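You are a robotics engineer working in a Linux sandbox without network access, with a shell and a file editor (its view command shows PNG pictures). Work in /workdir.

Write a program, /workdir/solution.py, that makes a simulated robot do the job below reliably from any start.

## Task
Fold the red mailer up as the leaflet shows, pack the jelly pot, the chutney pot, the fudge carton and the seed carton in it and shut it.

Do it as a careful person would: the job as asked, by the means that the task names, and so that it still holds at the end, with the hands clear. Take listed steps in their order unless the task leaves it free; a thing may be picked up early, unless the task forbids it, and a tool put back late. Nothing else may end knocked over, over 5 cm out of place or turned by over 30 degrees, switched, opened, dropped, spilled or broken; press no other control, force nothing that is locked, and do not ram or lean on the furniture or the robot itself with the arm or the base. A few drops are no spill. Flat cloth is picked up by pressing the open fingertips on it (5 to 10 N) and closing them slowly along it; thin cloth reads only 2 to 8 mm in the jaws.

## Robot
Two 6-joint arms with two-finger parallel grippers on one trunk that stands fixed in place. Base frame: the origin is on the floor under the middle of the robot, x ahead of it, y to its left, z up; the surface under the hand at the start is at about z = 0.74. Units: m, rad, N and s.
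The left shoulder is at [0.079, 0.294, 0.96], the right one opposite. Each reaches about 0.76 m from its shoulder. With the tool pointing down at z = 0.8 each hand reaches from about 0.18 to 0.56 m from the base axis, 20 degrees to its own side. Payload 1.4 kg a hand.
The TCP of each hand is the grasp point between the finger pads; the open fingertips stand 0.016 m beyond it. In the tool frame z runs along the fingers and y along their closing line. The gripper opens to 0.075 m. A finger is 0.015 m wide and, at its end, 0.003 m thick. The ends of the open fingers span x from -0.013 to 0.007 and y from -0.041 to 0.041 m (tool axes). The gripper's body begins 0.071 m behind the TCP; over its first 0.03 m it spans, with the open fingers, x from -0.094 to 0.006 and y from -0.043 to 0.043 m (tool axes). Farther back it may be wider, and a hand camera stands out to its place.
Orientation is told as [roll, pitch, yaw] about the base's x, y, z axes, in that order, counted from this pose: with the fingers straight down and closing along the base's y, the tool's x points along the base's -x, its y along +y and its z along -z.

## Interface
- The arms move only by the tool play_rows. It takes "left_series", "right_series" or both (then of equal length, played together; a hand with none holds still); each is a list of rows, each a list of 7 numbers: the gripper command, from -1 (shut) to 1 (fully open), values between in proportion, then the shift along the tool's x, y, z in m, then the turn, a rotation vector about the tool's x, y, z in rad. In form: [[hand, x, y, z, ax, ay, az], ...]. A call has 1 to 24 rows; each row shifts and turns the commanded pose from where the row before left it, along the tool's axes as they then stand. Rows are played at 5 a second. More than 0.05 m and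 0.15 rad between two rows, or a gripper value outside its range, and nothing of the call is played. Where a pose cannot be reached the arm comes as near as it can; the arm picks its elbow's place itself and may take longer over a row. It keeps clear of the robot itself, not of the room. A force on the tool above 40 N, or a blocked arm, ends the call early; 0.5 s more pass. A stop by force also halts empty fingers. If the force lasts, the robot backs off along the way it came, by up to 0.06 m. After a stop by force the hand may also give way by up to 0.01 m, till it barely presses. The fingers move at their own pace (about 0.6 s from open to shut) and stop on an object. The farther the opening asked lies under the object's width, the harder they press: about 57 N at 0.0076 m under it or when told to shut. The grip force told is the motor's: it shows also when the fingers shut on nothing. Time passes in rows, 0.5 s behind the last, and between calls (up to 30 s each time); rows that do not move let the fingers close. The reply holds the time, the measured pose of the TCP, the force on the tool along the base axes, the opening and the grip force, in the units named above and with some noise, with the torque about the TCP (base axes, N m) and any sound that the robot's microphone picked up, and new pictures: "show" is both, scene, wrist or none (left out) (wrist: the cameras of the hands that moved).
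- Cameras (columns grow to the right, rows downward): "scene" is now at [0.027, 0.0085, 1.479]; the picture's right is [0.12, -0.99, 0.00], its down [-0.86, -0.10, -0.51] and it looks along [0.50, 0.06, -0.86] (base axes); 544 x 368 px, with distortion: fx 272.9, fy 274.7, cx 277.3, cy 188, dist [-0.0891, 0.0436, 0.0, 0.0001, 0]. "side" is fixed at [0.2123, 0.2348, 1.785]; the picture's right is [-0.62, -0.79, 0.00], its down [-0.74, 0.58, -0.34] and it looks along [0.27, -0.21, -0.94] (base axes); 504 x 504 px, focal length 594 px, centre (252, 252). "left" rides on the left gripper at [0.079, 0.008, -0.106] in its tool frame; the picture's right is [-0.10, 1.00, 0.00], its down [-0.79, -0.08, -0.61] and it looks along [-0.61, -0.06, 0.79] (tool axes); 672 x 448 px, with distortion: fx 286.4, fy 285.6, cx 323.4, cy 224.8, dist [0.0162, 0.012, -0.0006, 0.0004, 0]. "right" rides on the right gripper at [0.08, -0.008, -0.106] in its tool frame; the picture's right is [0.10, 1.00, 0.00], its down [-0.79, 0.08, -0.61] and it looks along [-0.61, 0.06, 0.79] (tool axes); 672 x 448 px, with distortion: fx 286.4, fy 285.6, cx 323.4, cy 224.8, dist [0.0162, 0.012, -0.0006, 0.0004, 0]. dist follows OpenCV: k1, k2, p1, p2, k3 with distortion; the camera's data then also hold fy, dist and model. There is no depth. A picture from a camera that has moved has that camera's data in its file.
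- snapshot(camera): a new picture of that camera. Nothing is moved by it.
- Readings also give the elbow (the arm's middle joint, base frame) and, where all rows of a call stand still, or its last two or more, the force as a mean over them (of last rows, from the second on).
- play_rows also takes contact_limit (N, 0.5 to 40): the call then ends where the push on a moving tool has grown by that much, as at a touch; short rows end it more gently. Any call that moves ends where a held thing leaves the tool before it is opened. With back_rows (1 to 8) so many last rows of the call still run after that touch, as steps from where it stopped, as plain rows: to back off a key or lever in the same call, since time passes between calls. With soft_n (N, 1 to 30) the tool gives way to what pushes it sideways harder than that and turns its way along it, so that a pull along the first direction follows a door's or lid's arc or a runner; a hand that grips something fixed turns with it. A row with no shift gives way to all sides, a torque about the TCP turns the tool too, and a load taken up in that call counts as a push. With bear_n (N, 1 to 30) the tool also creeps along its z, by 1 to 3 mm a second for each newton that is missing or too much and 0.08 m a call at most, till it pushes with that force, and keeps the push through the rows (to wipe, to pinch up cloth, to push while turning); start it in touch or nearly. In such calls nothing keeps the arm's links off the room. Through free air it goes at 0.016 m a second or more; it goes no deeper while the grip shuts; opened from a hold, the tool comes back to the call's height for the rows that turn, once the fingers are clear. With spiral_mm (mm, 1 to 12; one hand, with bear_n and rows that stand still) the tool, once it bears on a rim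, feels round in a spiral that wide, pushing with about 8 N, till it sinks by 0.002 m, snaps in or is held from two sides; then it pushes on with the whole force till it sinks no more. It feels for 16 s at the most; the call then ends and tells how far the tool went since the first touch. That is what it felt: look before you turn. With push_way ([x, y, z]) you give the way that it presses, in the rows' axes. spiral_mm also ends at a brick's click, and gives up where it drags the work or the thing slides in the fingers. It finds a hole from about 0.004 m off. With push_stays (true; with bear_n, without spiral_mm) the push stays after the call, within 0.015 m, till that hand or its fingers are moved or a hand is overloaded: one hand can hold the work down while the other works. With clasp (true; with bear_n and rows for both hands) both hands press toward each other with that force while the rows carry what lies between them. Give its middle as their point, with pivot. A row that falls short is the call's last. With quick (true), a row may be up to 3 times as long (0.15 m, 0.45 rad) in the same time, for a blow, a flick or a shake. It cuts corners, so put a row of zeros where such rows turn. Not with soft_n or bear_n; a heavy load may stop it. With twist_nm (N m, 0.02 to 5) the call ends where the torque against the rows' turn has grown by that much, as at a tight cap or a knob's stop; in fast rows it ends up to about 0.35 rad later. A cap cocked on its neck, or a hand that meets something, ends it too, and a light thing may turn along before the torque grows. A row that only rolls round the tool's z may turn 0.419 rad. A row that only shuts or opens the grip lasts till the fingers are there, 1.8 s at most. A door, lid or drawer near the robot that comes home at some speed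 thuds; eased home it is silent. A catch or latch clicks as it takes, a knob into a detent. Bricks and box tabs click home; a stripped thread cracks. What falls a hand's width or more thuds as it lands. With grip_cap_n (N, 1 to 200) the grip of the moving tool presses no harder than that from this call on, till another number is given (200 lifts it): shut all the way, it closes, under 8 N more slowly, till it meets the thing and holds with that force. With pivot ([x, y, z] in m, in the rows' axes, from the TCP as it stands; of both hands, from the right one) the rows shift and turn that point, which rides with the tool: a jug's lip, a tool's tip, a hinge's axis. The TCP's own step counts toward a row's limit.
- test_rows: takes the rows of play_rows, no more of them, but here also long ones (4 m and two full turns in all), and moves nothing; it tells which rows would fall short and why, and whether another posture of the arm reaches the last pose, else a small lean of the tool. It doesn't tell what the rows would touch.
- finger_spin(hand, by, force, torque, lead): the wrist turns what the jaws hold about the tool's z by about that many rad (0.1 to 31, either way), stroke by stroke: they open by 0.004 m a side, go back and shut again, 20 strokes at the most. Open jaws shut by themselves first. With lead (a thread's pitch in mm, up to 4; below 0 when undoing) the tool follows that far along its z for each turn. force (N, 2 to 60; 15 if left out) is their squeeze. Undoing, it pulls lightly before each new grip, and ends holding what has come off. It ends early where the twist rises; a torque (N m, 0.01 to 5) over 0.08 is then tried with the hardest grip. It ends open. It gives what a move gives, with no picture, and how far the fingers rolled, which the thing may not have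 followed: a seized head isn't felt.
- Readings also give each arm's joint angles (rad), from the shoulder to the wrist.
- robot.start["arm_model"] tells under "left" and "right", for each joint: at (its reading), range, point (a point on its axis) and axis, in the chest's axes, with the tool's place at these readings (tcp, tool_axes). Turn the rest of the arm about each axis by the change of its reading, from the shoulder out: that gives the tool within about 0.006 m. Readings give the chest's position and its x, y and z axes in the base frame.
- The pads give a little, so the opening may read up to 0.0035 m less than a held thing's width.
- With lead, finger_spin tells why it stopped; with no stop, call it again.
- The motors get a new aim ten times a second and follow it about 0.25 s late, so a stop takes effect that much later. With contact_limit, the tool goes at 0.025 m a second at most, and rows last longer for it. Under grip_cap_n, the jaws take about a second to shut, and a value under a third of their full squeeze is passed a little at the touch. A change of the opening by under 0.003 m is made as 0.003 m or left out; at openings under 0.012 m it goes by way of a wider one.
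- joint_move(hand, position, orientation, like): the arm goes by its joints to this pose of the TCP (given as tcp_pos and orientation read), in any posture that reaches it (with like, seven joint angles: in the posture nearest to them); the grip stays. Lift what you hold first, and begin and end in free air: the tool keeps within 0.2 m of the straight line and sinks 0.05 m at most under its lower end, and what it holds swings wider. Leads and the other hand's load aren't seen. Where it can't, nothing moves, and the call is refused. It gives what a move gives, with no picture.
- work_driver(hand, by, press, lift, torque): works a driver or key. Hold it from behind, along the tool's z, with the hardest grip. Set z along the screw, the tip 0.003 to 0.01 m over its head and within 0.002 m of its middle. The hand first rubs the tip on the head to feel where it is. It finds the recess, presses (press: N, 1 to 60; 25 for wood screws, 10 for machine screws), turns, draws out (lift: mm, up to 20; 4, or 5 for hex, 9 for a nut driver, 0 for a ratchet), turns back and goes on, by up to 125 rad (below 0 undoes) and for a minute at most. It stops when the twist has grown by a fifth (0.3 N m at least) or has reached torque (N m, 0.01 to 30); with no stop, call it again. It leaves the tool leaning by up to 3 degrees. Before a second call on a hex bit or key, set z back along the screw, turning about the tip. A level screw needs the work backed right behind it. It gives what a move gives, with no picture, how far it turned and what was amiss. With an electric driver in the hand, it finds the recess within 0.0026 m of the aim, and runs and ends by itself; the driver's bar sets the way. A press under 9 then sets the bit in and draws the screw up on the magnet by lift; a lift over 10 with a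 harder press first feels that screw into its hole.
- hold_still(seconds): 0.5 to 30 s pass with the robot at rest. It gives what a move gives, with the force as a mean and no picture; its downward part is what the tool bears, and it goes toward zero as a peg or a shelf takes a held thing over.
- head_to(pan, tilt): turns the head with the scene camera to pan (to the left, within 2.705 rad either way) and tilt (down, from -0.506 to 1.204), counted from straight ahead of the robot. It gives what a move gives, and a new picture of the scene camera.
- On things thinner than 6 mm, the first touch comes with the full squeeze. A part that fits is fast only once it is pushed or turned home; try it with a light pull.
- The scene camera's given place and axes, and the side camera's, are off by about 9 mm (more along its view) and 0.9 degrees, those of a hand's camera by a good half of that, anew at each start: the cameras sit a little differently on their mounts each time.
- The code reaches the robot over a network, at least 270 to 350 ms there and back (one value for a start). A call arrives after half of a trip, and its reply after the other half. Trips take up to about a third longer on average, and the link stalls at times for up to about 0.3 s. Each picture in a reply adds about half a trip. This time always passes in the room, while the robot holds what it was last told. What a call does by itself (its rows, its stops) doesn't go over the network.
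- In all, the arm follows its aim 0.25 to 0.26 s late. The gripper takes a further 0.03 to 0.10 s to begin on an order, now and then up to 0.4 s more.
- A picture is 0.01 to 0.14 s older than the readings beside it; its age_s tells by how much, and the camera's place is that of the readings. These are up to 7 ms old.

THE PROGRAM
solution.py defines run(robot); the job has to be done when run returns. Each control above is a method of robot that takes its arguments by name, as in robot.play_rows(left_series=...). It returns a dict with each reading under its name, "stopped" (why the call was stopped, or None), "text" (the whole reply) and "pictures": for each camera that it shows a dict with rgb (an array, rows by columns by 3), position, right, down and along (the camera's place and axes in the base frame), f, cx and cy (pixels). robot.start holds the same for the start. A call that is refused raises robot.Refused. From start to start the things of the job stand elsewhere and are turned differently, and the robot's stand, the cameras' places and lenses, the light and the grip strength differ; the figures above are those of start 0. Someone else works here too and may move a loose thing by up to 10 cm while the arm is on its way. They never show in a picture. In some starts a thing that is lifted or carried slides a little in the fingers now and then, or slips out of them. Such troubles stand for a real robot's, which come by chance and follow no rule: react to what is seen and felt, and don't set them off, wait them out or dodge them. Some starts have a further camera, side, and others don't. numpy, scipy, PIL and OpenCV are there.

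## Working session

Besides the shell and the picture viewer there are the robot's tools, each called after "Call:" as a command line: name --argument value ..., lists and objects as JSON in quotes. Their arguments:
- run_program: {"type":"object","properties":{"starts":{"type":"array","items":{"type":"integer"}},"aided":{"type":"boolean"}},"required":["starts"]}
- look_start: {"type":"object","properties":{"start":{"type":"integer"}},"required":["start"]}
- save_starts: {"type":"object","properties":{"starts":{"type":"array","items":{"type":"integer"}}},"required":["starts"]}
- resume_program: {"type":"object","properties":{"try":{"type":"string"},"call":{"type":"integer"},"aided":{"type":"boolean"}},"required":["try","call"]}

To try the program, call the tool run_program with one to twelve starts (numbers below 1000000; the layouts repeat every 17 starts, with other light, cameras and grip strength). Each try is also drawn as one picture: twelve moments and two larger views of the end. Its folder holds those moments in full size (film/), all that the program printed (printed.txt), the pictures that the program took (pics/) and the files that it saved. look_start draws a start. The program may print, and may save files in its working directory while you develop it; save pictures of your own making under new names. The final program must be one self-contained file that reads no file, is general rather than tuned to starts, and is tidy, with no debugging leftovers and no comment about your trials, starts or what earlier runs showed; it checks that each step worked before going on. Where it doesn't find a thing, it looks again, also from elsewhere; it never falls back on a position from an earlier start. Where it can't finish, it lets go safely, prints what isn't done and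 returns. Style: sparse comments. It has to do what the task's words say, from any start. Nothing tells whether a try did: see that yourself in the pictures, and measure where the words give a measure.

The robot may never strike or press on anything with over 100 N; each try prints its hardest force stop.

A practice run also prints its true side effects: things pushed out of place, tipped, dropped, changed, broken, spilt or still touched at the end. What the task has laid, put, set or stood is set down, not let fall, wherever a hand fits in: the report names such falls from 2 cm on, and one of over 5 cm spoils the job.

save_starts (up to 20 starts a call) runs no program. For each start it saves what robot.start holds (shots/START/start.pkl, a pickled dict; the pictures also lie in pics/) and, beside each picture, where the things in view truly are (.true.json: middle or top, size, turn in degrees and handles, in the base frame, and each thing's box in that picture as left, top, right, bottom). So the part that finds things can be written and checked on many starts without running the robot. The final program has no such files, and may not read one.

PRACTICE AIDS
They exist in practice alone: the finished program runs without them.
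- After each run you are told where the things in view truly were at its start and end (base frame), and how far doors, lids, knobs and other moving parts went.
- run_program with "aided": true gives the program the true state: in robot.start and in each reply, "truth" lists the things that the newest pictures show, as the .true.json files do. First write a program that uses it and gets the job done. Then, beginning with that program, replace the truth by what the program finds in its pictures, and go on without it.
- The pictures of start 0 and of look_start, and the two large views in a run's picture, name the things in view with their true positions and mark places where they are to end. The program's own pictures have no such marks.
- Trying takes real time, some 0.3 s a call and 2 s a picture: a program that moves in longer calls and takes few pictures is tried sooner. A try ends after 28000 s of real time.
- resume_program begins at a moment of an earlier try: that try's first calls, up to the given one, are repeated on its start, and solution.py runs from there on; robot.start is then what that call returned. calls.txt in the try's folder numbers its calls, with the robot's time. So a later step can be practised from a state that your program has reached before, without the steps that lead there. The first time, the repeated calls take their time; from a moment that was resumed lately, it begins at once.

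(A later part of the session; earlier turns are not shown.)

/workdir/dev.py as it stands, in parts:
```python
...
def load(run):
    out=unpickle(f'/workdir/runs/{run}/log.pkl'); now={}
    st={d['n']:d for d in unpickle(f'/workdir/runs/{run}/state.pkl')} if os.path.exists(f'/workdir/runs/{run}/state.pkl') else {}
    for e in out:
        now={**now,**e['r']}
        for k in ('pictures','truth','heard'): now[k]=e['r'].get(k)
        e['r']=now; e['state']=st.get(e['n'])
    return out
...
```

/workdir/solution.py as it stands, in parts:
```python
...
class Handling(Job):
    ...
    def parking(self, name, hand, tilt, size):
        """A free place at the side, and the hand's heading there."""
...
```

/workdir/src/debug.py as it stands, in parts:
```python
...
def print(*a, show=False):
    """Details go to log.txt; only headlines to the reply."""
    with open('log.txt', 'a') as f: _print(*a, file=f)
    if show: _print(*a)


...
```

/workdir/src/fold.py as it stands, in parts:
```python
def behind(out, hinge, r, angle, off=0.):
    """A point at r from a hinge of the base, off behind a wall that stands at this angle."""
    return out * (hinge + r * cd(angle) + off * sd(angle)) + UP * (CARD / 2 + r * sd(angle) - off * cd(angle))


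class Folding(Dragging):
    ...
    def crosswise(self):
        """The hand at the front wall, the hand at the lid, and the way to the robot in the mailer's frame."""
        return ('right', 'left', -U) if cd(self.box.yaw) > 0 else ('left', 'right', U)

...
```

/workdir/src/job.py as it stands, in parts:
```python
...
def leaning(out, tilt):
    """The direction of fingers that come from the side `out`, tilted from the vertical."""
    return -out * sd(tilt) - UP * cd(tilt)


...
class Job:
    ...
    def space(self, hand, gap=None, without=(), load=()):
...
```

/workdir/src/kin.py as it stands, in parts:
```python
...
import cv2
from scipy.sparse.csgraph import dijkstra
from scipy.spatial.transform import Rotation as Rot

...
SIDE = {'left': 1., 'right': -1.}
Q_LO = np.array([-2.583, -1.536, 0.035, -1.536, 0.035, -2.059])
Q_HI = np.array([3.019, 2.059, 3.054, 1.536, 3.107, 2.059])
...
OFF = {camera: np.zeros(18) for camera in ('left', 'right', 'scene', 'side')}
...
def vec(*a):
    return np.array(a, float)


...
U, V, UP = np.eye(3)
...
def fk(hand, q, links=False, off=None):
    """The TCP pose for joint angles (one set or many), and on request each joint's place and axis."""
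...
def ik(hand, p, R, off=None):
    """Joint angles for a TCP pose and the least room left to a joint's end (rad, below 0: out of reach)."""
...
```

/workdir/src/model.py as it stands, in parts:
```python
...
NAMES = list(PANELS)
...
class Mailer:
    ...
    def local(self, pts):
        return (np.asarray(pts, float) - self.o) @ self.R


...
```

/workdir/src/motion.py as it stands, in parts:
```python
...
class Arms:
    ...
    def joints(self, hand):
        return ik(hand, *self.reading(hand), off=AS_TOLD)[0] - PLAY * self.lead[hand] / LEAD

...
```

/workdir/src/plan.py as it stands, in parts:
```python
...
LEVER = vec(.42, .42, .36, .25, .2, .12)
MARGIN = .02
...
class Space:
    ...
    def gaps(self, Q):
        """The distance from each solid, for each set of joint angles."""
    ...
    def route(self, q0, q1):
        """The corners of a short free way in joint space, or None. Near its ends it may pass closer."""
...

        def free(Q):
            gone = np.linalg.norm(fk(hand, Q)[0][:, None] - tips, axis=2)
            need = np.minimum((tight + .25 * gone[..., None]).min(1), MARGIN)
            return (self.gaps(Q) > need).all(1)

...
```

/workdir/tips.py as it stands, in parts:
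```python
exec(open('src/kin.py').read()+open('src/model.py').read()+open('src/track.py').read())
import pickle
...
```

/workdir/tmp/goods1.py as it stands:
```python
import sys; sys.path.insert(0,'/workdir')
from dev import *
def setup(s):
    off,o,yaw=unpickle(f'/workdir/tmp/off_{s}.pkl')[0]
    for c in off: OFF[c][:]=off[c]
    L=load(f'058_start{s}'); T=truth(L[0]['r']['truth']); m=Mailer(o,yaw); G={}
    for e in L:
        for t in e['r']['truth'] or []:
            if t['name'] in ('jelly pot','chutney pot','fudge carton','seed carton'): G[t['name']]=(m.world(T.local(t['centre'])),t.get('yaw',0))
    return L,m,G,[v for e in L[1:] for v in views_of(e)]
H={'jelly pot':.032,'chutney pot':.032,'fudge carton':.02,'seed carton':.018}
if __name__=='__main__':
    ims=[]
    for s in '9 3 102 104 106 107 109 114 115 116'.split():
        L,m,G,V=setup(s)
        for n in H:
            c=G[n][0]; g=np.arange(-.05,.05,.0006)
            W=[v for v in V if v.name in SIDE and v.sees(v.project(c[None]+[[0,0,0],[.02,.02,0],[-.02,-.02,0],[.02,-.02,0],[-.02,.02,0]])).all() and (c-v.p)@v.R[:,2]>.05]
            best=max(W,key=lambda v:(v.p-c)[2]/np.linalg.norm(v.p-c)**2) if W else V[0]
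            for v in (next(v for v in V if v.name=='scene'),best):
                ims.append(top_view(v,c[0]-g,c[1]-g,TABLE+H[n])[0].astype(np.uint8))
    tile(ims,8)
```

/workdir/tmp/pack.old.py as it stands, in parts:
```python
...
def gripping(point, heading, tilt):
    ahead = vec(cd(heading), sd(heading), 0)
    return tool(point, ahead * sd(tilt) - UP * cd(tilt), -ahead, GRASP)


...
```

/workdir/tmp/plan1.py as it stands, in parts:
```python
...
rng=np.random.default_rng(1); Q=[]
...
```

```bash
cd /workdir && cat tmp/pack.old.py tmp/lid.old.py; cat src/scene.py; ls runs/059_start9 runs/059_start9/film
```

```text
# hand, length, width, height, place in the tray, tilt of the fingers
GOODS = {'jelly pot': ('left', .044, .044, .032, (-.046, .027), 33),
         'chutney pot': ('left', .044, .044, .032, (-.046, -.02), 25),
         'fudge carton': ('right', .06, .034, .02, (.052, .004), 28),
         'seed carton': ('right', .056, .038, .018, (.003, .004), 28)}
GRASP = vec(-.002, 0, .008)


def room(hand, p, R):
    """How freely the arm stands at a pose, clear of its joints' ends and of the trunk; below 0 it can't."""
    q, free = ik(hand, p, R)
    pts = np.vstack(hand_hulls(p, R, OPEN)[4:] + arm_hulls(hand, q)[2:])
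    trunk = np.maximum(pts[:, 0] - .185, np.abs(pts[:, 2] - .885) - .07).min()
    return min(free - .04, 10 * trunk)


def gripping(point, heading, tilt):
    ahead = vec(cd(heading), sd(heading), 0)
    return tool(point, ahead * sd(tilt) - UP * cd(tilt), -ahead, GRASP)


class Packing(Walls):
    def lean_lid(self, hand):
        a, s = self.arms, self.side(hand)

        def at(angle, r=.09):
            tip = vec(s * .04, .0575 + r * sd(angle), .06 + r * cd(angle))
            return (*self.pose(tip, slant(s, 20, 62), -V), 0)

        a.move(hand, *a.swing(hand, at(-40, .11)), at(-20), *[at(x) for x in (0, 20, 42)], step=.02)
        self.wait(2)
        say(self, 'leant', [hand])  #D
        a.move(hand, at(20), at(-10), at(-40, .11), step=.025)

    def take(self, name, spot, yaw):
        a, (hand, length, width, height, _, tilt) = self.arms, GOODS[name]
        point = vec(*spot[:2], TABLE + .004 + .45 * height)
        radial = np.degrees(np.arctan2(spot[1] - .3 * SIDE[hand], spot[0] - .06))
        headings = radial + np.arange(-90, 91, 15) if length == width else (yaw, yaw + 180)
        heading = max(headings, key=lambda h: min(.3, *[room(hand, *gripping(point + UP * z, h, tilt)) for z in (0, .1)])
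                      - .001 * abs(wrap(h - radial, 180)))

        def at(z, gap):
            return (*gripping(point + UP * z, heading, tilt), gap)

        a.move(hand, *a.swing(hand, at(.1, OPEN)), at(.04, OPEN))
        a.settle(hand)
        a.move(hand, at(0, OPEN), at(0, OPEN), step=.02)
        a.move(hand, *[at(0, 0)] * 3, grip_cap_n=14)
        a.move(hand, at(.03, 0), at(.12, 0), carrying=True)
        say(self, 'took', [hand])  #D

    def put(self, name):
        a, (hand, length, width, height, place, tilt) = self.arms, GOODS[name]
        point = self.box.world((*place, CARD + .004 + .45 * height))

        def at(z, gap):
            return (*gripping(point + UP * z, self.box.yaw + 90, tilt), gap)

        a.move(hand, *a.swing(hand, (at(.13, 0)[0] - self.box.R @ V * .04 + UP * .01 + self.box.R @ U * self.side(hand) * .1 - self.box.R @ V * .02, *at(0, 0)[1:])), (at(.12, 0)[0] - self.box.R @ V * .04, *at(0, 0)[1:]), at(.075, 0), carrying=True)
        a.settle(hand)
        a.move(hand, at(.02, 0), at(-.003, 0), at(-.003, 0), step=.015, carrying=True)
        say(self, 'down', [hand])  #D
        a.move(hand, *[at(-.001, width + .008)] * 3)
        a.move(hand, at(.03, width + .008), at(.11, width + .008), step=.025)
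        say(self, 'put', [hand])  #D


def coming(s, azimuth, tilt):
    """Fingers and camera of a hand that comes from the mailer's side s (azimuth 0) or from its front (90)."""
    out = s * U * cd(azimuth) - V * sd(azimuth)
    return leaning(out, tilt), out


def on_panel(name, point, **angles):
    """A point of the flat blank and its panel's turn, with the tray up and the lid's hinges at these angles."""
    R, shift = frames({'back': 90, **angles})[name]
    return R @ np.asarray(point, float) + shift, R


class Closing(Packing):
    def hold_front(self, hand):
        s = self.side(hand)
        self.pinch(hand, vec(s * .048, -.061, .037), slant(s, 45, 0), s * U, gap=.03, force=8)

    def tuck_grip(self, hand, lid=0, tuck=0, out=0., down=0, lean=38):
        s = self.side(hand)
        along = vec(-s * sd(lean), -cd(lean), 0)
        tip, R = on_panel('tuck', vec(s * .028, .256, CARD / 2) - along * out, lid=lid, tuck=tuck)
        return loaded(hand, *self.pose(tip, R @ along, s * U), self.box.world(tip), self.box.R @ vec(0, sd(lid) * .8, -1) * down)

    def hold_tuck(self, hand):
        a, lid = self.arms, self.box.ang['lid'] + self.box.ang['back'] - 90
        a.move(hand, *a.swing(hand, (*self.tuck_grip(hand, 0, 25, .12), .05)), (*self.tuck_grip(hand, lid, 0, .06), .05))
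        a.settle(hand)
        at = self.tuck_grip(hand, lid)
        a.move(hand, at, (*at, .012), (*at, .012), (*at, 0), (*at, 0), (*at, 0), self.tuck_grip(hand, down=5), step=.02)
        say(self, 'tuck held', [hand])  #D

    def let_tuck_go(self, hand, lid=0, tuck=0):
        a = self.arms
        at = a.pose(hand)
        a.move(hand, at, *[(*at, .04)] * 3, self.tuck_grip(hand, lid, tuck, .07), step=.02)

    def wing(self, hand, upto, hold):
        a, s = self.arms, self.side(hand)

        def at(angle, r=.037, force=0., up=0.):
            tip, R = on_panel('lid', (s * (.092 + r * cd(angle) + .005 * sd(angle)), .183, CARD / 2 + r * sd(angle) - .005 * cd(angle)))
            azimuth = np.interp(angle, (-35, -8, 0, 30, 60, 90, 120, 150), (-14, -8, -14, -8, 10, 30, 50, 65))
            push = self.box.R @ R @ vec(-s * sd(angle), 0, cd(angle)) * force
            return (*loaded(hand, *self.pose(tip + UP * up, *coming(s, azimuth, 50)), self.box.world(tip), push), 0)

        a.move(hand, *a.swing(hand, at(-8, .11)), at(-25, .08), at(-35))
        a.settle(hand)
        for x in (0, 30, 60, 90, 120, upto):
            a.move(hand, at(x - 15, force=3.5 * (x > 0)), at(x, force=3.5), step=.012)
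            say(self, f'wing {x}')  #D
        self.wait(hold)
        a.move(hand, at(120, force=1), at(90), at(60), at(50, .07), at(50, .11, up=.03), step=.02)
        say(self, 'off', [hand])  #D

    def behind_lid(self, hand, angle, d=.09, force=0., off=.005):
        s = self.side(hand)
        tip, R = on_panel('lid', (0, .1172 + d, -off), lid=angle)
        pose = self.pose(tip, *coming(s, np.interp(angle, (0, 45, 90), (-14, -5, 15)), np.interp(angle, (0, 90), (48, 30))))
        return (*loaded(hand, *pose, self.box.world(tip), self.box.R @ (R @ UP * force)), 0)

    def turn_tuck(self, hand):
        """Turns the held tuck flap over; the lid leans back to add to what the wrist can turn."""
        a = self.arms
        for lid, tuck in ((0, 30), (-8, 65), (-22, 97), (-35, 112), (-45, 124)):
            a.move(hand, self.tuck_grip(hand, lid, tuck, down=2))
            say(self, f'turn {lid} {tuck}', [hand])  #D
        self.wait(6)
        a.move(hand, *[self.tuck_grip(hand, lid, tuck, down=1) for lid, tuck in ((-30, 105), (-10, 84), (3, 74))])
        say(self, 'back', [hand])  #D
        self.let_tuck_go(hand, 0, 72)
        say(self, 'let go', [hand])  #D

    def fork(self, hand, lid, tuck, inward=0., closing=0., wider=0., up=0., r=.035):
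        """The open hand with its front fingertip on the tuck flap and its rear one on the lid."""
        s, pitch = self.side(hand), .55 * max(lid, 0)
        tip = on_panel('tuck', (s * .02, .232 + r, -.001), tuck=tuck, lid=lid)[0] + UP * up
        gap = (r * sd(tuck) + .003) / cd(lid - pitch) + wider
        turn = rx(pitch)
        pose = self.pose(tip + turn @ V * gap / 2, turn @ slant(s, 35, 0), s * U)
        push = rx(lid) @ (-inward * UP - closing * V)
        return (*loaded(hand, *pose, self.box.world(tip), self.box.R @ push), gap)

    def on_lid(self, hand, z, force=0., u=.05, v=-.02):
        s = self.side(hand)
        tip = vec(s * u, v, z)
        return (*loaded(hand, *self.pose(tip, *coming(s, 15, 45)), self.box.world(tip), -UP * force), 0)

    def shut(self, hand):
        a, s, other = self.arms, self.side(hand), OTHER[hand]
        lid, tuck = self.box.ang['lid'] + self.box.ang['back'] - 90, self.box.ang['tuck']
        a.move(other, *a.swing(other, self.on_lid(other, .13, u=.17)))
        a.move(hand, *[self.fork(hand, lid, tuck, up=up, r=.04, wider=.016) for up in (.04, .012)])
        a.settle(hand)
        a.move(hand, self.fork(hand, lid, tuck, r=.04, wider=.016), step=.01)
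        for x in ((0, 85, 2.5, 0, .016), (0, 100, 4.5, 0, .016), (0, 112, 6.5, 0, .016), (0, 112, 6.5), (15, 112, 5, 1), (32, 112, 4, 1.5), (48, 112, 3, 2),
                  (60, 112, 2.5, 2), (70, 112, 2, 2.2), (78, 112, 2, 2.5)):
            a.move(hand, self.fork(hand, *x), self.fork(hand, *x), step=.01)
            say(self, f'fork {x}', [hand])  #D
        self.robot.snapshot(camera=other)  #D
        a.move(other, self.on_lid(other, .115), self.on_lid(other, .08, 3), step=.015)
        say(self, 'over')  #D
        p, R = a.pose(hand)
        a.move(hand, (p - R[:, 2] * .01, R), (p - R[:, 2] * .08, R), step=.012)
        say(self, 'out')  #D
        for z, f in ((.07, 4), (.061, 5), (.061, 9), (.061, 14)):
            a.move(other, self.on_lid(other, z, f), self.on_lid(other, z, f), step=.01)
            say(self, f'press {f}', [other])  #D
        self.wait(4)
        a.move(other, self.on_lid(other, .065), self.on_lid(other, .13), step=.015)
        say(self, 'off', [other])  #D


def tints(colour):
    return -np.diff(np.log(colour + 6), axis=-1)


def wood_tint(view):
    """The table's tint and brightness in this picture."""
    colour, seen = top_view(view, np.arange(.3, .6, .01), np.arange(-.55, .55, .01), TABLE)
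    colour = colour[seen & (redness(colour) < .45) & (tints(colour)[..., 1] > .25)]
    return (np.median(tints(colour), 0), np.median(colour[:, 1])) if len(colour) > 20 else (vec(.25, .45), 110.)


class Table:
    """The top's near and side edges, and the two ends of the leaflet's foot."""

    def __init__(self, view, cell=.004):
        xs, ys = np.arange(.1, .9, cell), np.arange(-.8, .8, cell)
        colour, seen = top_view(view, xs, ys, TABLE)
        tint, bright = wood_tint(view)
        off, lit = tints(colour) - tint, colour[..., 1] / bright
        wood = (np.abs(off) < (.08, .14)).all(2) & (lit > .62)
        pale = (off[..., 1] < -.2) & (lit > .9)
        seen &= redness(colour) < RED

        def edge(wood, seen, places):
            share = (wood & seen).sum(1) / np.maximum(seen.sum(1), 1)
            return places[np.argmax(np.r_[(share[:-1] < .4) & (seen[:-1].sum(1) > 10), True])]

        rows, columns = np.flatnonzero(xs < .36)[::-1], np.abs(ys) < .4
        self.near = edge(wood[rows][:, columns], seen[rows][:, columns], xs[rows])
        rows = (xs > .35) & (xs < .8)
        self.left, self.right = [edge(wood[rows].T[c], seen[rows].T[c], ys[c])
                                 for c in (np.flatnonzero(ys > .48), np.flatnonzero(ys < -.48)[::-1])]
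        pale &= (xs > .5)[:, None] & (ys < self.left - .03) & (ys > self.right + .03)
        _, parts, stats, _ = cv2.connectedComponentsWithStats(pale.astype(np.uint8))
        self.foot = np.array([(.9, self.right), (.9, self.left)])
        if len(stats) > 1 and stats[1:, 4].max() * cell ** 2 > .008:
            sheet = parts == 1 + stats[1:, 4].argmax()
            hull = cv2.convexHull(np.argwhere(sheet))[:, 0] * cell + (xs[0], ys[0])
            hull = cv2.approxPolyDP(hull.astype(np.float32), .012, True)[:, 0]
            ends = [e for e in np.stack([hull, np.roll(hull, 1, 0)], 1) if abs(e[0, 1] - e[1, 1]) > .2]
            if ends:
                self.foot = min(ends, key=lambda e: e[:, 0].sum()).astype(float)
                self.foot = self.foot[self.foot[:, 1].argsort()]

    def far(self, y):
        """How far ahead the top is free."""
        (x0, y0), (x1, y1) = self.foot
        return np.interp(y, (y0 - .1, y0 - .03, y1 + .03, y1 + .1), (.9, x0, x1, .9))

    def holds(self, p, rim=0.):
        x, y = p[..., 0], p[..., 1]
        return (x > self.near + rim) & (x < self.far(y) - rim) & (y < self.left - rim) & (y > self.right + rim)


# Length, width, height; the label's half sizes; the tints of the rim round it and of the sides, against the wood.
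GOODS = {'jelly pot': ((.044, .044, .032), (.0165, .0165), (-.06, .17), (-.03, .2)),
         'chutney pot': ((.044, .044, .032), (.0165, .0165), (-.5, .02), (-.35, .05)),
         'fudge carton': ((.06, .034, .02), (.025, .0115), (-.18, -.25), (-.1, -.14)),
         'seed carton': ((.056, .038, .018), (.023, .012), (-.42, -.07), (-.32, .04))}
LABEL = (-.22, -.355)


def outline(name, half, yaw):
    turn = np.radians(np.arange(0, 360, 15))
    shape = np.c_[np.cos(turn), np.sin(turn)] if 'pot' in name else np.array([(1, 1), (1, -1), (-1, -1), (-1, 1)])
    return (shape * half) @ rz(yaw)[:2, :2].T


def match_good(view, name, near, reach=.02, cell=.00125):
    """How badly a good's picture fits near a point (0: perfectly, 1: like bare wood), its place and its yaw."""
    (length, width, height), label, rim, sides = GOODS[name]
    half, top = int(.062 / cell), vec(*near[:2], TABLE + height)
    grid = np.arange(-half - int(reach / cell), half + int(reach / cell) + 1) * cell
    colour, seen = top_view(view, top[0] + grid, top[1] + grid, top[2])
    tint = np.clip(tints(colour) - wood_tint(view)[0], -.55, .3)
    picture = np.dstack([tint, (tint ** 2).sum(2), np.ones(seen.shape)]) * (seen & (redness(colour) < RED + .1))[..., None]
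    foot, blur = (view.p - top)[:2] * height / (view.p[2] - TABLE), np.linalg.norm(view.p - top) / view.f[0] / cell

    def paint(layers):
        drawn = np.zeros((2 * half + 1, 2 * half + 1, 2), np.float32)
        for points, value in layers:
            cv2.fillConvexPoly(drawn, cv2.convexHull(np.round((points[:, ::-1] / cell + half) * 16).astype(np.int32)), value, shift=4)
        return drawn

    def at(yaw):
        shape, around = [outline(name, (length / 2 + d, width / 2 + d), yaw) for d in (0, .007)]
        skirt = np.r_[shape, shape + foot * (.25 if 'pot' in name else 1)]
        model = cv2.GaussianBlur(paint([(skirt, sides), (shape, rim), (outline(name, label, yaw), LABEL)]), (0, 0), .9 * blur)
        layers = [(np.r_[around, around + foot], 0 if 'pot' in name else 1)]
        window = paint(layers + [(np.r_[shape, around - .007 * unit(foot)], 1)])[..., :1]
        strength = (model ** 2).sum(2, keepdims=True)
        weights = np.dstack([-2 * model, np.ones(window.shape), .4 * strength]) * window / (strength * window).sum()
        miss = .6 + cv2.matchTemplate(picture.astype(np.float32), weights.astype(np.float32), cv2.TM_CCORR)
        i, j = np.unravel_index(miss.argmin(), miss.shape)
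        return miss[i, j], vec(top[0] + grid[i + half], top[1] + grid[j + half], TABLE), yaw

    best = min(map(at, [0] if 'pot' in name else range(0, 180, 15)), key=lambda b: b[0])
    return best if 'pot' in name else min(map(at, best[2] + np.arange(-8, 9, 2)), key=lambda b: b[0])


def within_reach(p):
    return np.hypot(p[0] - .06, abs(p[1]) - .3) < .68


def find_goods(view, table, names, cell=.003):
    """The places and yaws of those of the named goods that the picture shows on the table."""
    xs, ys = np.arange(table.near, .8, cell), np.arange(table.right, table.left, cell)
    colour, seen = top_view(view, xs, ys, TABLE + .025)
    tint, bright = wood_tint(view)
    pale = seen & (tints(colour)[..., 1] < tint[1] - .17) & (colour[..., 1] > .8 * bright) & (redness(colour) < tint[0] - .08)
    _, _, stats, middles = cv2.connectedComponentsWithStats(cv2.morphologyEx(pale.astype(np.uint8), cv2.MORPH_CLOSE, np.ones((3, 3))))
    spots = [vec(xs[int(i)], ys[int(j)]) for (j, i), area in zip(middles, stats[:, 4] * cell ** 2) if 2e-4 < area < .005]
    tries = [(*match_good(view, name, spot, cell=.002), name) for spot in spots if table.holds(spot, .015) and within_reach(spot) for name in names]
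    found = {}
    for miss, at, yaw, name in sorted(tries, key=lambda t: t[0]):
        if miss < .35 and name not in found and all(np.linalg.norm(at - other) > .036 for other, _ in found.values()):
            found[name] = at, yaw
    return found
runs/059_start9:
calls.txt
film
film.png
log.pkl
log.txt
pics
printed.txt
solution.py
state.pkl

runs/059_start9/film:
00_0s.png
01_33s.png
02_57s.png
03_96s.png
04_109s.png
05_137s.png
06_163s.png
07_213s.png
08_248s.png
09_308s.png
10_343s.png
11_367s.png
```

```bash
cd /workdir && cut -c1-220 runs/036_start9/printed.txt | head -70; sed -n 140,200p runs/059_start9/calls.txt | cut -c1-160
```

```text
#5 hold l[ -3 -30  -2] F[ -0.1   0.6 -14.8] g0 | M[0 0 1] y0 t0 | 
#10 push r[  1 246   9] F[-0.3 -6.4  0.3] g70 | M[0 0 1] y0 t0 | 
#11 up r[ -3 215  99] F[ 0.7 -5.6 -2.1] g70 | M[0 0 1] y0 t0 | back=13 lid=21 tuck=5
#12 wait r[ -3 214  99] F[ 0.7 -5.6 -2. ] g70 | M[0 0 1] y0 t0 | back=12 lid=22 tuck=5
#13 off r[  2 240 118] F[-0.1 -0.4  0.9] g70 | M[0 0 1] y0 t0 | lid=6
#16 under r[ -1 228  25] F[-0.3 -0.7 -0.8] g70 | M[0 0 1] y0 t0 | lid=8
#18 raised r[ -3  36 206] F[ 0.3 -1.8 -1.4] g70 | M[0 0 1] y0 t0 | back=73 lid=20 tuck=2
#20 out r[ -3 216 211] F[ 0.  -0.1 -0.5] g70 | M[0 0 1] y0 t0 | back=36 lid=8 tuck=1
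#23 tipped l[  -3 -149   16] F[-0.4  0.6 -0.5] g0 r[  0 202  45] F[-0.4 -0.5 -1.1] g0 | M[ 1 11 34] y0 t33 | back=34 lid=8 tuck=1
#24 under l[ -1 -80  10] F[-0.1 -0.8  0.4] g0 | M[ 0 11 35] y0 t34 | back=34 lid=7 tuck=1
#29 hold r[2 4 6] F[ -0.5  -0.9 -18.3] g0 | M[  0 -10  10] y0 t9 | front=19 back=32 lid=7 tuck=1? outerR=2 outerL=2
#31 a45 l[   0 -101   12] F[0.1 1.2 3.3] g0 r[ 2 14  1] F[ -0.1  -0.1 -16.6] g0 | M[0 1 3] y0 t1 | front=25 back=31 lid=7 tuck=1? outerR=1 outerL=1
#32 a90 l[  1 -84  28] F[-1.   8.3  0. ] g0 r[ 2 14  0] F[  0.1   0.2 -16.3] g0 | M[0 1 1] y0 t0 | front=53 back=31 lid=7 tuck=1? outerR=1 outerL=1
#33 a120 l[ -1 -62  27] F[-1.3  8.7  0.5] g0 r[ 2 14  0] F[  0.1   0.2 -16.3] g0 | M[0 1 1] y0 t0 | front=90 back=31 lid=7 tuck=1? outerR=1 outerL=1
#34 a150 l[ -9 -41  22] F[-0.5  8.1 -0.7] g0 r[ 2 14  0] F[  0.1   0.2 -16.3] g0 | M[0 1 1] y0 t0 | front=135 back=31 lid=7 tuck=1? fearR=-1 fearL=-1
#35 waited l[ -9 -41  22] F[-0.5  8.1 -0.7] g0 r[ 2 15  0] F[  0.1   0.2 -16.3] g0 | M[0 1 1] y0 t0 | front=135 back=31 lid=7 tuck=1? fearR=-1 fearL=-1
#37 front l[  -3 -129   58] F[-0.4 -0.3  0.2] g0 r[ 4 14 86] F[-0.2  0.5  0.3] g0 | M[0 1 1] y0 t0 | front=79 back=31 lid=7 tuck=1? fearR=-1 fearL=-1
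#43 hold l[ 5 -2 -4] F[  0.4   1.  -15.9] g0 | M[0 0 1] y0 t0 | front=79 back=31 lid=7 tuck=1 fearR=-1 fearL=-1?
#46 second l[ 5 -1 -4] F[  0.4   0.9 -15.8] g0 r[ 1 43 86] F[-0.3 -2.1 -0.3] g0 | M[0 0 1] y0 t0 | front=79 back=94 lid=12 fearR=-1 fearL=-1?
#49 block l[ -2 -67  10] F[-0.2  0.6 -0.6] g0 r[  2 135  81] F[-1.  -0.7  0.3] g0 | M[0 0 1] y0 t0 | front=79 back=47 lid=9 fearR=-1 fearL=-1
#50 a80 l[ -2 -67   9] F[-0.2  0.7 -0.2] g0 r[ 4 76 56] F[-0.4  0.4  1.4] g0 | M[0 0 3] y-1 t2 | front=79 back=68 lid=9 fearR=-1 fearL=-1
#51 a100 l[ -2 -68   8] F[-0.1  1.1 -0.3] g0 r[ 2 58 57] F[-0.5 -1.7 -0.1] g0 | M[ 0 -1  3] y0 t2 | front=79 back=84 lid=8 fearR=-1 fearL=-1
#52 a125 l[ -2 -68   8] F[-0.1  1.1 -0.2] g0 r[ 1 36 54] F[-0.6 -3.6 -3.4] g0 | M[-1 -2  1] y0 t0 | front=79 back=108 lid=8 fearR=-1 fearL=-1
#53 a145 l[ -2 -68   8] F[-0.1  1.  -0.2] g0 r[ 2 15 45] F[-0.4 -1.9 -4. ] g0 | M[-1 -2  1] y0 t0 | front=79 back=133 lid=8 fearR=-1 fearL=-1
#54 a162 l[ -2 -68   8] F[-0.1  1.  -0.2] g0 r[ 2 11 41] F[-0.7 -3.7 -7.7] g0 | M[-1 -2  1] y0 t0 | front=79 back=138 lid=8 fearR=-1 bearR=-3 fearL=-1 bearL=-3
#55 waited l[ -2 -68   8] F[-0.1  1.  -0.2] g0 r[ 2  9 39] F[-0.7 -3.4 -7. ] g0 | M[-1 -2  1] y0 t0 | front=79 back=140 lid=8 fearR=-1 bearR=-9 fearL=-1 bearL=-9
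#57 back l[  -4 -122   42] F[-0.3  2.7 -2.2] g0 r[  3 127  88] F[-1.1 -0.6  0.4] g0 | M[ 0 -2  1] y0 t0 | front=79 back=82 lid=8 fearR=-1 fearL=-1
140 259.7 s snapshot
141 261.2 s hold_still
142 263.4 s play_rows
143 264.5 s play_rows
144 267.3 s play_rows
145 270.6 s play_rows
146 270.9 s snapshot
147 271.4 s snapshot
148 271.9 s snapshot
149 273.9 s play_rows
150 277.1 s play_rows
151 277.4 s snapshot
152 277.9 s snapshot
153 278.4 s snapshot
154 280.9 s play_rows
155 281.9 s play_rows
156 283.1 s play_rows
157 284.4 s play_rows
158 288.0 s play_rows
159 288.3 s snapshot
160 288.8 s snapshot
161 289.4 s snapshot
162 294.6 s play_rows
163 301.4 s hold_still
164 304.5 s play_rows
165 307.3 s play_rows
166 307.6 s snapshot
167 308.1 s snapshot
168 308.6 s snapshot
169 310.1 s hold_still
170 316.1 s play_rows
171 317.7 s play_rows
172 318.0 s snapshot
173 318.5 s snapshot
174 319.0 s snapshot
175 322.0 s play_rows
176 323.0 s play_rows
177 324.3 s play_rows
178 325.5 s play_rows
179 328.8 s play_rows
180 329.1 s snapshot
181 329.6 s snapshot
182 330.1 s snapshot
183 333.5 s play_rows
184 337.3 s hold_still
185 339.8 s play_rows
186 342.2 s play_rows
187 342.6 s snapshot
188 343.0 s snapshot
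189 343.5 s snapshot
190 347.8 s play_rows
191 348.9 s play_rows
192 352.9 s play_rows
193 359.8 s hold_still
194 362.8 s play_rows
195 364.0 s play_rows
196 364.4 s snapshot
197 364.9 s snapshot
198 365.4 s snapshot
199 366.9 s hold_still
```

View /workdir/runs/059_start9/film.png

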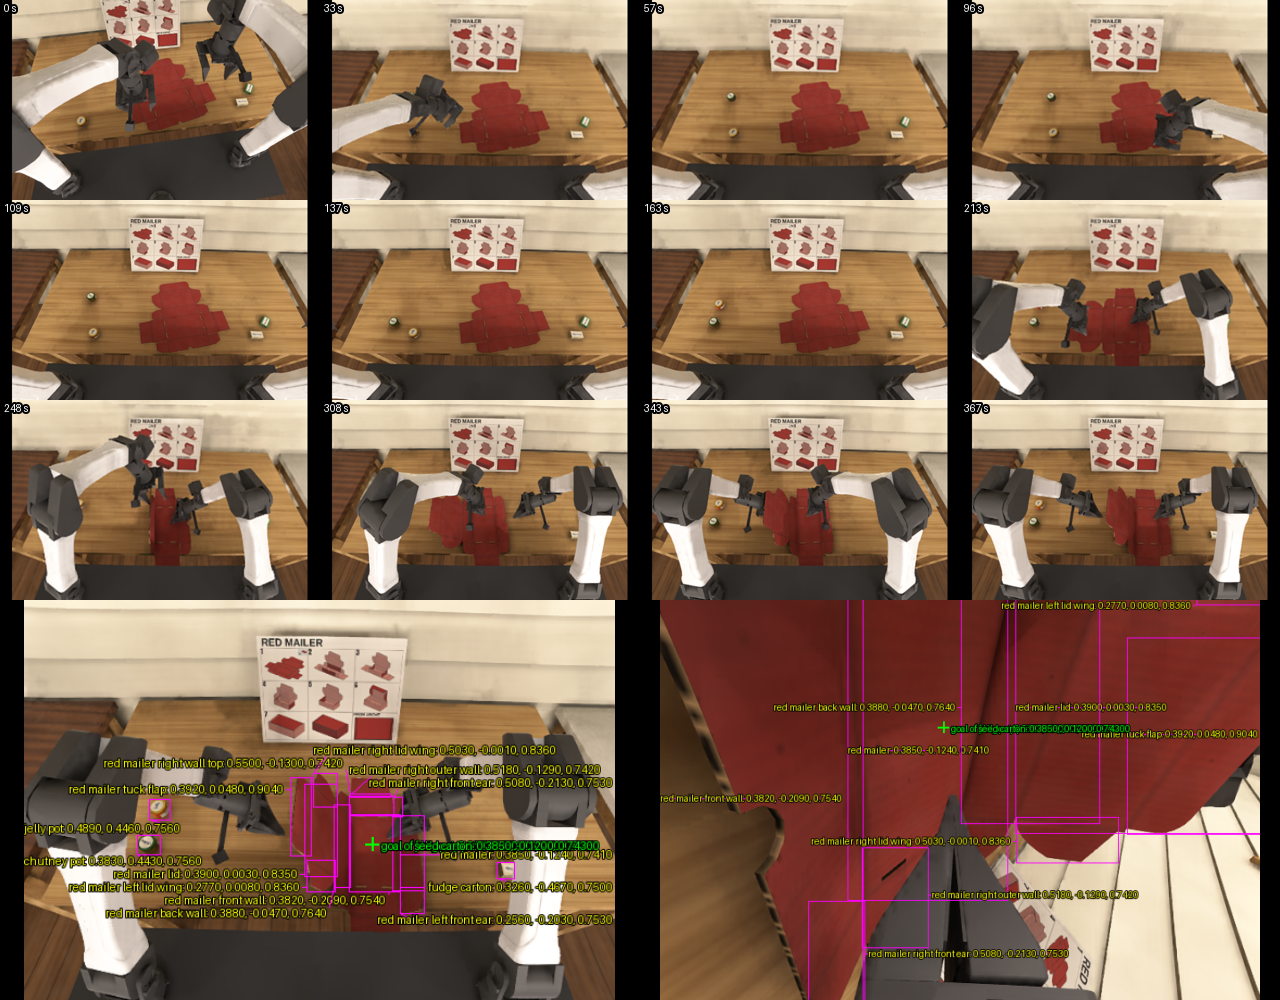

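```bash
cd /workdir
cat > tmp/st.py <<'E'
import os
os.environ['SRC']='kin model track scene motion plan job goods drag fold walls pack lid'
exec(open('/workdir/dev.py').read())
def say(*a,**k): pass
def unplain(v):
    if isinstance(v, tuple) and v and isinstance(v[0], str) and v[0] in ('Mailer', 'Table'):
        o = object.__new__(globals()[v[0]]); o.__dict__.update(v[1]); return o
    return v
_logs={}
def job_at(run,n,cls=None):
    if run not in _logs: _logs[run]=load(run)
    e=[e for e in _logs[run] if e['n']==n][-1]; d=e['state']
    for c in OFF: OFF[c][:]=d['off'][c]
    j=(cls or LAST)(types.SimpleNamespace(start=e['r']))
    j.arms.aim,j.arms.sent,j.arms.lead,j.arms.gap=d['arms']
    for k,v in d['job'].items(): setattr(j,k,unplain(v))
    j.T=d['T']
    return j
LAST=[globals()[n] for n in ('Folding','Walls','Packing','Closing') if n in globals()][-1]
E
cat > tmp/d1.py <<'E'
exec(open('/workdir/tmp/st.py').read())
j=job_at('059_start0',199); f,b,near=j.crosswise(); print(f,b,j.box.o,j.box.yaw,j.goods)
pose=j.pose(behind(V,.059,.25,22,.005),leaning(V,55),near)
q,room=ik(b,*pose); print(np.degrees(q),room)
S=j.space(b,0); names=['TOP','TRUNK','N','N']+list(j.goods)+NAMES+['leaf']
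for qq in (q,j.arms.joints(b)):
    g=S.gaps(qq[None])[0]; print([(names[i] if i<len(names) else 'arm',round(float(g[i]),3)) for i in np.argsort(g)[:4]])
t=time.time(); print(S.route(j.arms.joints(b),q),time.time()-t)
j=job_at('059_start14',99); print(j.goods,j.table.near)
at,yaw=j.goods['fudge carton']
S=j.space('right',.062,without=('fudge carton',))
for h in range(0,360,90):
    for tilt in (0,10,20,30):
        ps=[gripping('fudge carton',at,yaw+h,tilt,up) for up in (.012,.04,.07)]
        Q=np.array([ik('right',*p)[0] for p in ps]); g=S.gaps(Q)
        print(h,tilt,[round(ik('right',*p)[1],2) for p in ps],g.min(1),g.argmin(1),np.degrees(Q[0]).round())
E
python3 tmp/d1.py
```

```text
right left [ 0.41 -0.02  0.74] 3.6414051228099424 {'fudge carton': (array([ 0.48, -0.52,  0.74]), np.int64(152)), 'seed carton': (array([ 0.4 , -0.45,  0.74]), np.int64(156)), 'jelly pot': (array([0.4 , 0.45, 0.74]), 0), 'chutney pot': (array([0.42, 0.55, 0.74]), 0)}
[-18.56  44.48  95.02  63.03  39.7  -25.86] 0.4359922769693181
[('tuck', 0.07), ('jelly pot', 0.085), ('TOP', 0.086), ('lid', 0.092)]
[('base', 0.082), ('TOP', 0.085), ('back', 0.097), ('lid', 0.097)]
None 10.388379096984863
{} 0.1920000000000001Traceback (most recent call last):
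  File "/workdir/tmp/d1.py", line 10, in <module>
    at,yaw=j.goods['fudge carton']
           ~~~~~~~^^^^^^^^^^^^^^^^
KeyError: 'fudge carton'
```

```bash
cd /workdir && python3 - <<'E'
s=open('src/plan.py').read()
i=s.index("        def free(Q):")
s=s[:i]+'''        def between(a, b, step):
            return np.linspace(a, b, int(np.linalg.norm((b - a) * LEVER) / step) + 2)[1:]

        def toward(a, b):
            """The free part of the straight way from a to b, and whether that is all of it."""
            Q = between(a, b, .012)
            gone = np.linalg.norm(fk(hand, Q)[0][:, None] - tips, axis=2)
            free = (self.gaps(Q) > np.minimum((tight + .25 * gone[..., None]).min(1), MARGIN)).all(1)
            return (Q, True) if free.all() else (Q[:max(0, free.argmin() - 1)], False)

        def grow(tree, target):
            way = min(tree, key=lambda way: np.linalg.norm((way[-1] - target) * LEVER))
            Q, there = toward(way[-1], target)
            tree += [way + [q] for q in Q[::-1][::5][::-1]]
            return there

        def shortened(way):
            out, left = way[:1], [q for a, b in zip(way, way[1:]) for q in between(a, b, .04)]
            while left:
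                k = next((k for k in range(len(left) - 1, 0, -1) if toward(out[-1], left[k])[1]), 0)
                out, left = out + [left[k]], left[k + 1:]
            return out

        if toward(q0, q1)[1]:
            return [q1]
        trees = [[q0]], [[q1]]
        backs = [(k, *ik(hand, p + way * d, R)) for d in (.05, .11, .18) for k, (p, R) in enumerate(zip(*fk(hand, ends)))
                 for way in (UP, -R[:, 2], vec(0, SIDE[hand], .3))]
        spread = np.linspace(.05, .2, 300)[:, None] * (1, .7, .7, .7, .7, .4) / LEVER
        Q = q0 + (q1 - q0) * rng.uniform(0, 1, (300, 1)) + rng.normal(0, spread)
        Q = np.clip(Q, np.maximum(Q_LO + .06, (-9, -9, .55, -9, -9, -9)), Q_HI - .06)
        for k, target in [(k, q) for k, q, room in backs if room > .03] + [(i % 2, q) for i, q in enumerate(Q)]:
            grow(trees[k], target)
            if grow(trees[1 - k], trees[k][-1][-1]):
                return shortened(shortened(trees[0][-1] + trees[1][-1][-2::-1])[::-1])[-2::-1]
        return None
'''
open('src/plan.py','w').write(s)
k=open('src/kin.py').read().replace("from scipy.sparse.csgraph import dijkstra\n","")
open('src/kin.py','w').write(k)
E
cat > tmp/d1.py <<'E'
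exec(open('/workdir/tmp/st.py').read())
j=job_at('059_start0',199); f,b,near=j.crosswise()
pose=j.pose(behind(V,.059,.25,22,.005),leaning(V,55),near)
q,room=ik(b,*pose)
S=j.space(b,0)
t=time.time(); r=S.route(j.arms.joints(b),q); print([j.box.local(fk(b,x)[0]).round(2) for x in r],np.abs(r[-1]-q).max(),time.time()-t)
j=job_at('059_start14',98); print(j.goods,j.table.near)
j.goods['fudge carton']=at,yaw=vec(.232,-.222,.74),9
S=j.space('right',.062,without=('fudge carton',))
for h in range(0,360,90):
    for tilt in (0,10,20,30):
        ps=[gripping('fudge carton',at,yaw+h,tilt,up) for up in (.012,.04,.07)]
        Q=np.array([ik('right',*p)[0] for p in ps]); g=S.gaps(Q)
        print(h,tilt,[round(float(ik('right',*p)[1]),2) for p in ps],g.min(1),g.argmin(1),np.degrees(Q[0]).round())
E
python3 tmp/d1.py; cat tmp/plan1.py | head -40
```

```text
[array([0.15, 0.24, 0.17]), array([0.  , 0.31, 0.1 ])] 0.0 1.3564841747283936
{'jelly pot': (array([0.49, 0.51, 0.74]), 0), 'chutney pot': (array([0.4 , 0.45, 0.74]), 0), 'fudge carton': (array([ 0.23, -0.22,  0.74]), np.int64(7))} 0.1920000000000001
0 0 [0.54, 0.58, 0.63] [-0.01 -0.01 -0.01] [1 1 1] [ 20.  13. 144.  22.  86.  17.]
0 10 [0.38, 0.42, 0.49] [-0.01 -0.01 -0.01] [1 1 1] [ 22.   5. 153.  11.  88.  19.]
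0 20 [0.21, 0.26, 0.34] [-0.01 -0.01 -0.01] [1 1 1] [ 25.  -3. 163.  -0.  92.  21.]
0 30 [0.05, 0.11, 0.19] [-0.03 -0.01 -0.01] [1 1 1] [ 28.  -9. 172. -13.  96.  23.]
90 0 [0.44, 0.48, 0.54] [-0.01 -0.01 -0.01] [1 1 1] [ 34.   8. 150.  20.  86. -59.]
90 10 [0.38, 0.43, 0.49] [-0.01 -0.01 -0.01] [1 1 1] [ 26.   5. 153.  18.  76. -67.]
90 20 [0.35, 0.4, 0.47] [-0.01 -0.01 -0.01] [1 1 1] [ 17.   4. 155.  18.  66. -76.]
90 30 [0.35, 0.4, 0.46] [-0.01 -0.01 -0.01] [1 1 1] [  7.   6. 155.  19.  56. -86.]
180 0 [-0.67, -0.67, -0.68] [-0.02 -0.01 -0.01] [1 1 1] [  27.   -2.  162.   19.   86. -156.]
180 10 [-0.73, -0.74, -0.74] [-0.01 -0.01 -0.01] [1 1 1] [  24.    5.  153.   31.   83. -160.]
180 20 [-0.79, -0.79, -0.79] [-0.01 -0.01 -0.01] [1 1 1] [  21.   14.  143.   42.   82. -163.]
180 30 [-0.83, -0.84, -0.84] [-0. -0. -0.] [1 1 1] [  20.   23.  133.   52.   80. -166.]
270 0 [0.35, 0.37, 0.38] [-0. -0. -0.] [1 1 1] [ 10.   5. 155.  19.  86.  97.]
270 10 [0.2, 0.21, 0.21] [-0. -0. -0.] [1 1 1] [ 20.   5. 153.  23.  96. 106.]
270 20 [0.03, 0.03, 0.04] [-0.01 -0.01 -0.01] [1 1 1] [ 29.   8. 150.  29. 105. 116.]
270 30 [-0.15, -0.14, -0.14] [-0.01 -0.01 -0.01] [1 1 1] [ 37.  14. 145.  35. 112. 126.]
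import sys; sys.path.insert(0,'/workdir')
from dev import *
def leaning(out, tilt): return -out * sd(tilt) - UP * cd(tilt)
m=Mailer((.41,0,TABLE),-90,dict(front=90,back=90,lid=5,**{k+s:a for s in 'LR' for k,a in (('fear',90),('bear',90),('outer',90),('top',90),('inner',90))}))
S=[TOP,TRUNK,*NEIGHBOURS,leaflet_solid(np.array([(.64,-.2),(.64,.2)])),*panel_solids(m).values(),*arm_solids('left',ik('left',*tool(vec(.35,.055,TABLE+.03),vec(0,-.6,-1),vec(0,1,0)))[0],0)]
sp=Space('right',.0,S); print(len(sp.points))
rng=np.random.default_rng(1); Q=[]
while len(Q)<30:
    az=rng.uniform(-20,100); out=vec(-sd(az),-cd(az),0)
    q,room=ik('right',*tool(vec(rng.uniform(.3,.58),rng.uniform(-.35,0),TABLE+rng.uniform(.01,.15)),leaning(out,rng.uniform(0,55)),rz(rng.uniform(-90,90))@out))
    if room>.05 and .004<sp.gaps(q[None]).min()<.03: Q.append(q)
for a,b in zip(Q,Q[1:]):
    t=time.time(); r=sp.route(a,b); L=np.linalg.norm(np.diff([a]+r,axis=0)*LEVER,axis=1).sum() if r else 0
    print(r and len(r),'%.2f %.2f t=%.2f'%(np.linalg.norm((a-b)*LEVER),L,time.time()-t),end=' | ')
```

```bash
cd /workdir && cat > tmp/d1.py <<'E'
exec(open('/workdir/tmp/st.py').read())
j=job_at('059_start14',98)
at,yaw=j.goods['fudge carton']
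S=j.space('right',.062,without=('fudge carton',))
for h in (0,):
    for tilt in (-10,-15,-20,-25,-30):
        ps=[gripping('fudge carton',at,yaw+h,tilt,up) for up in (.012,.04,.07)]
        Q=np.array([ik('right',*p)[0] for p in ps]); g=S.gaps(Q)
        print(h,tilt,[round(float(ik('right',*p)[1]),2) for p in ps],(g.min(1)*1000).round(),g.argmin(1),np.degrees(Q[0]).round(), j.parking('fudge carton','right',tilt,.034))
E
python3 tmp/d1.py; cat tmp/goods3.py | head -40
```

```text
0 -10 [0.69, 0.72, 0.72] [-14. -14.   1.] [1 1 1] [ 18.  22. 135.  32.  84.  17.] (array([ 0.4 , -0.45,  0.74]), np.float64(-23.805943518457713))
0 -15 [0.78, 0.78, 0.65] [-14. -14.   8.] [1 1 1] [ 18.  26. 130.  37.  83.  16.] (array([ 0.4 , -0.45,  0.74]), np.float64(-23.805943518457713))
0 -20 [0.8, 0.7, 0.58] [-11. -11.  17.] [1 1 1] [ 17.  31. 126.  42.  82.  15.] (array([ 0.4 , -0.45,  0.74]), np.float64(-23.805943518457713))
0 -25 [0.71, 0.62, 0.51] [ 1.  3. 25.] [1 1 1] [ 17.  36. 121.  47.  82.  14.] (array([ 0.38, -0.45,  0.74]), np.float64(-25.463345061871614))
0 -30 [0.63, 0.54, 0.43] [14. 16. 35.] [1 1 1] [ 16.  41. 116.  52.  81.  13.] (array([ 0.33, -0.45,  0.74]), np.float64(-29.51149855709032))
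import sys; sys.path.insert(0,'/workdir/tmp'); sys.path.insert(0,'/workdir')
from goods1 import *
for s in sys.argv[1:] or '9 3 102 104 106 107 109 114 115 116'.split():
    L,m,G,V=setup(s); v=next(v for v in V if v.name=='scene'); t=time.time(); tb=Table(v)
    F=find_goods(v,tb,GOODS)
    print(s,'near %.3f l %.2f r %.2f'%(tb.near,tb.left,tb.right),tb.foot.ravel(),'t %.1f'%(time.time()-t))
    for n in GOODS:
        o=f'   {n[:5]} '
        if n in F: o+=f"{match_good(v,n,F[n][0])[0]:.2f} {(F[n][0]-G[n][0])[:2]*1e3} {wrap(F[n][1]-G[n][1],90)*('cart' in n):.0f}"
        c=G[n][0]
        for w in V:
            if w.name in SIDE and w.sees(w.project(c[None]+[[0,0,0],[.02,.02,0],[-.02,-.02,0],[.02,-.02,0],[-.02,.02,0]])).all() and (c-w.p)@w.R[:,2]>.05 and unit(w.p-c)[2]>.6:
                b=match_good(w,n,c+.007); o+=f" | {b[0]:.2f} {np.round((b[1]-c)[:2]*1e3)} {wrap(b[2]-G[n][1],90)*('cart' in n):.0f}"
        print(o)
```

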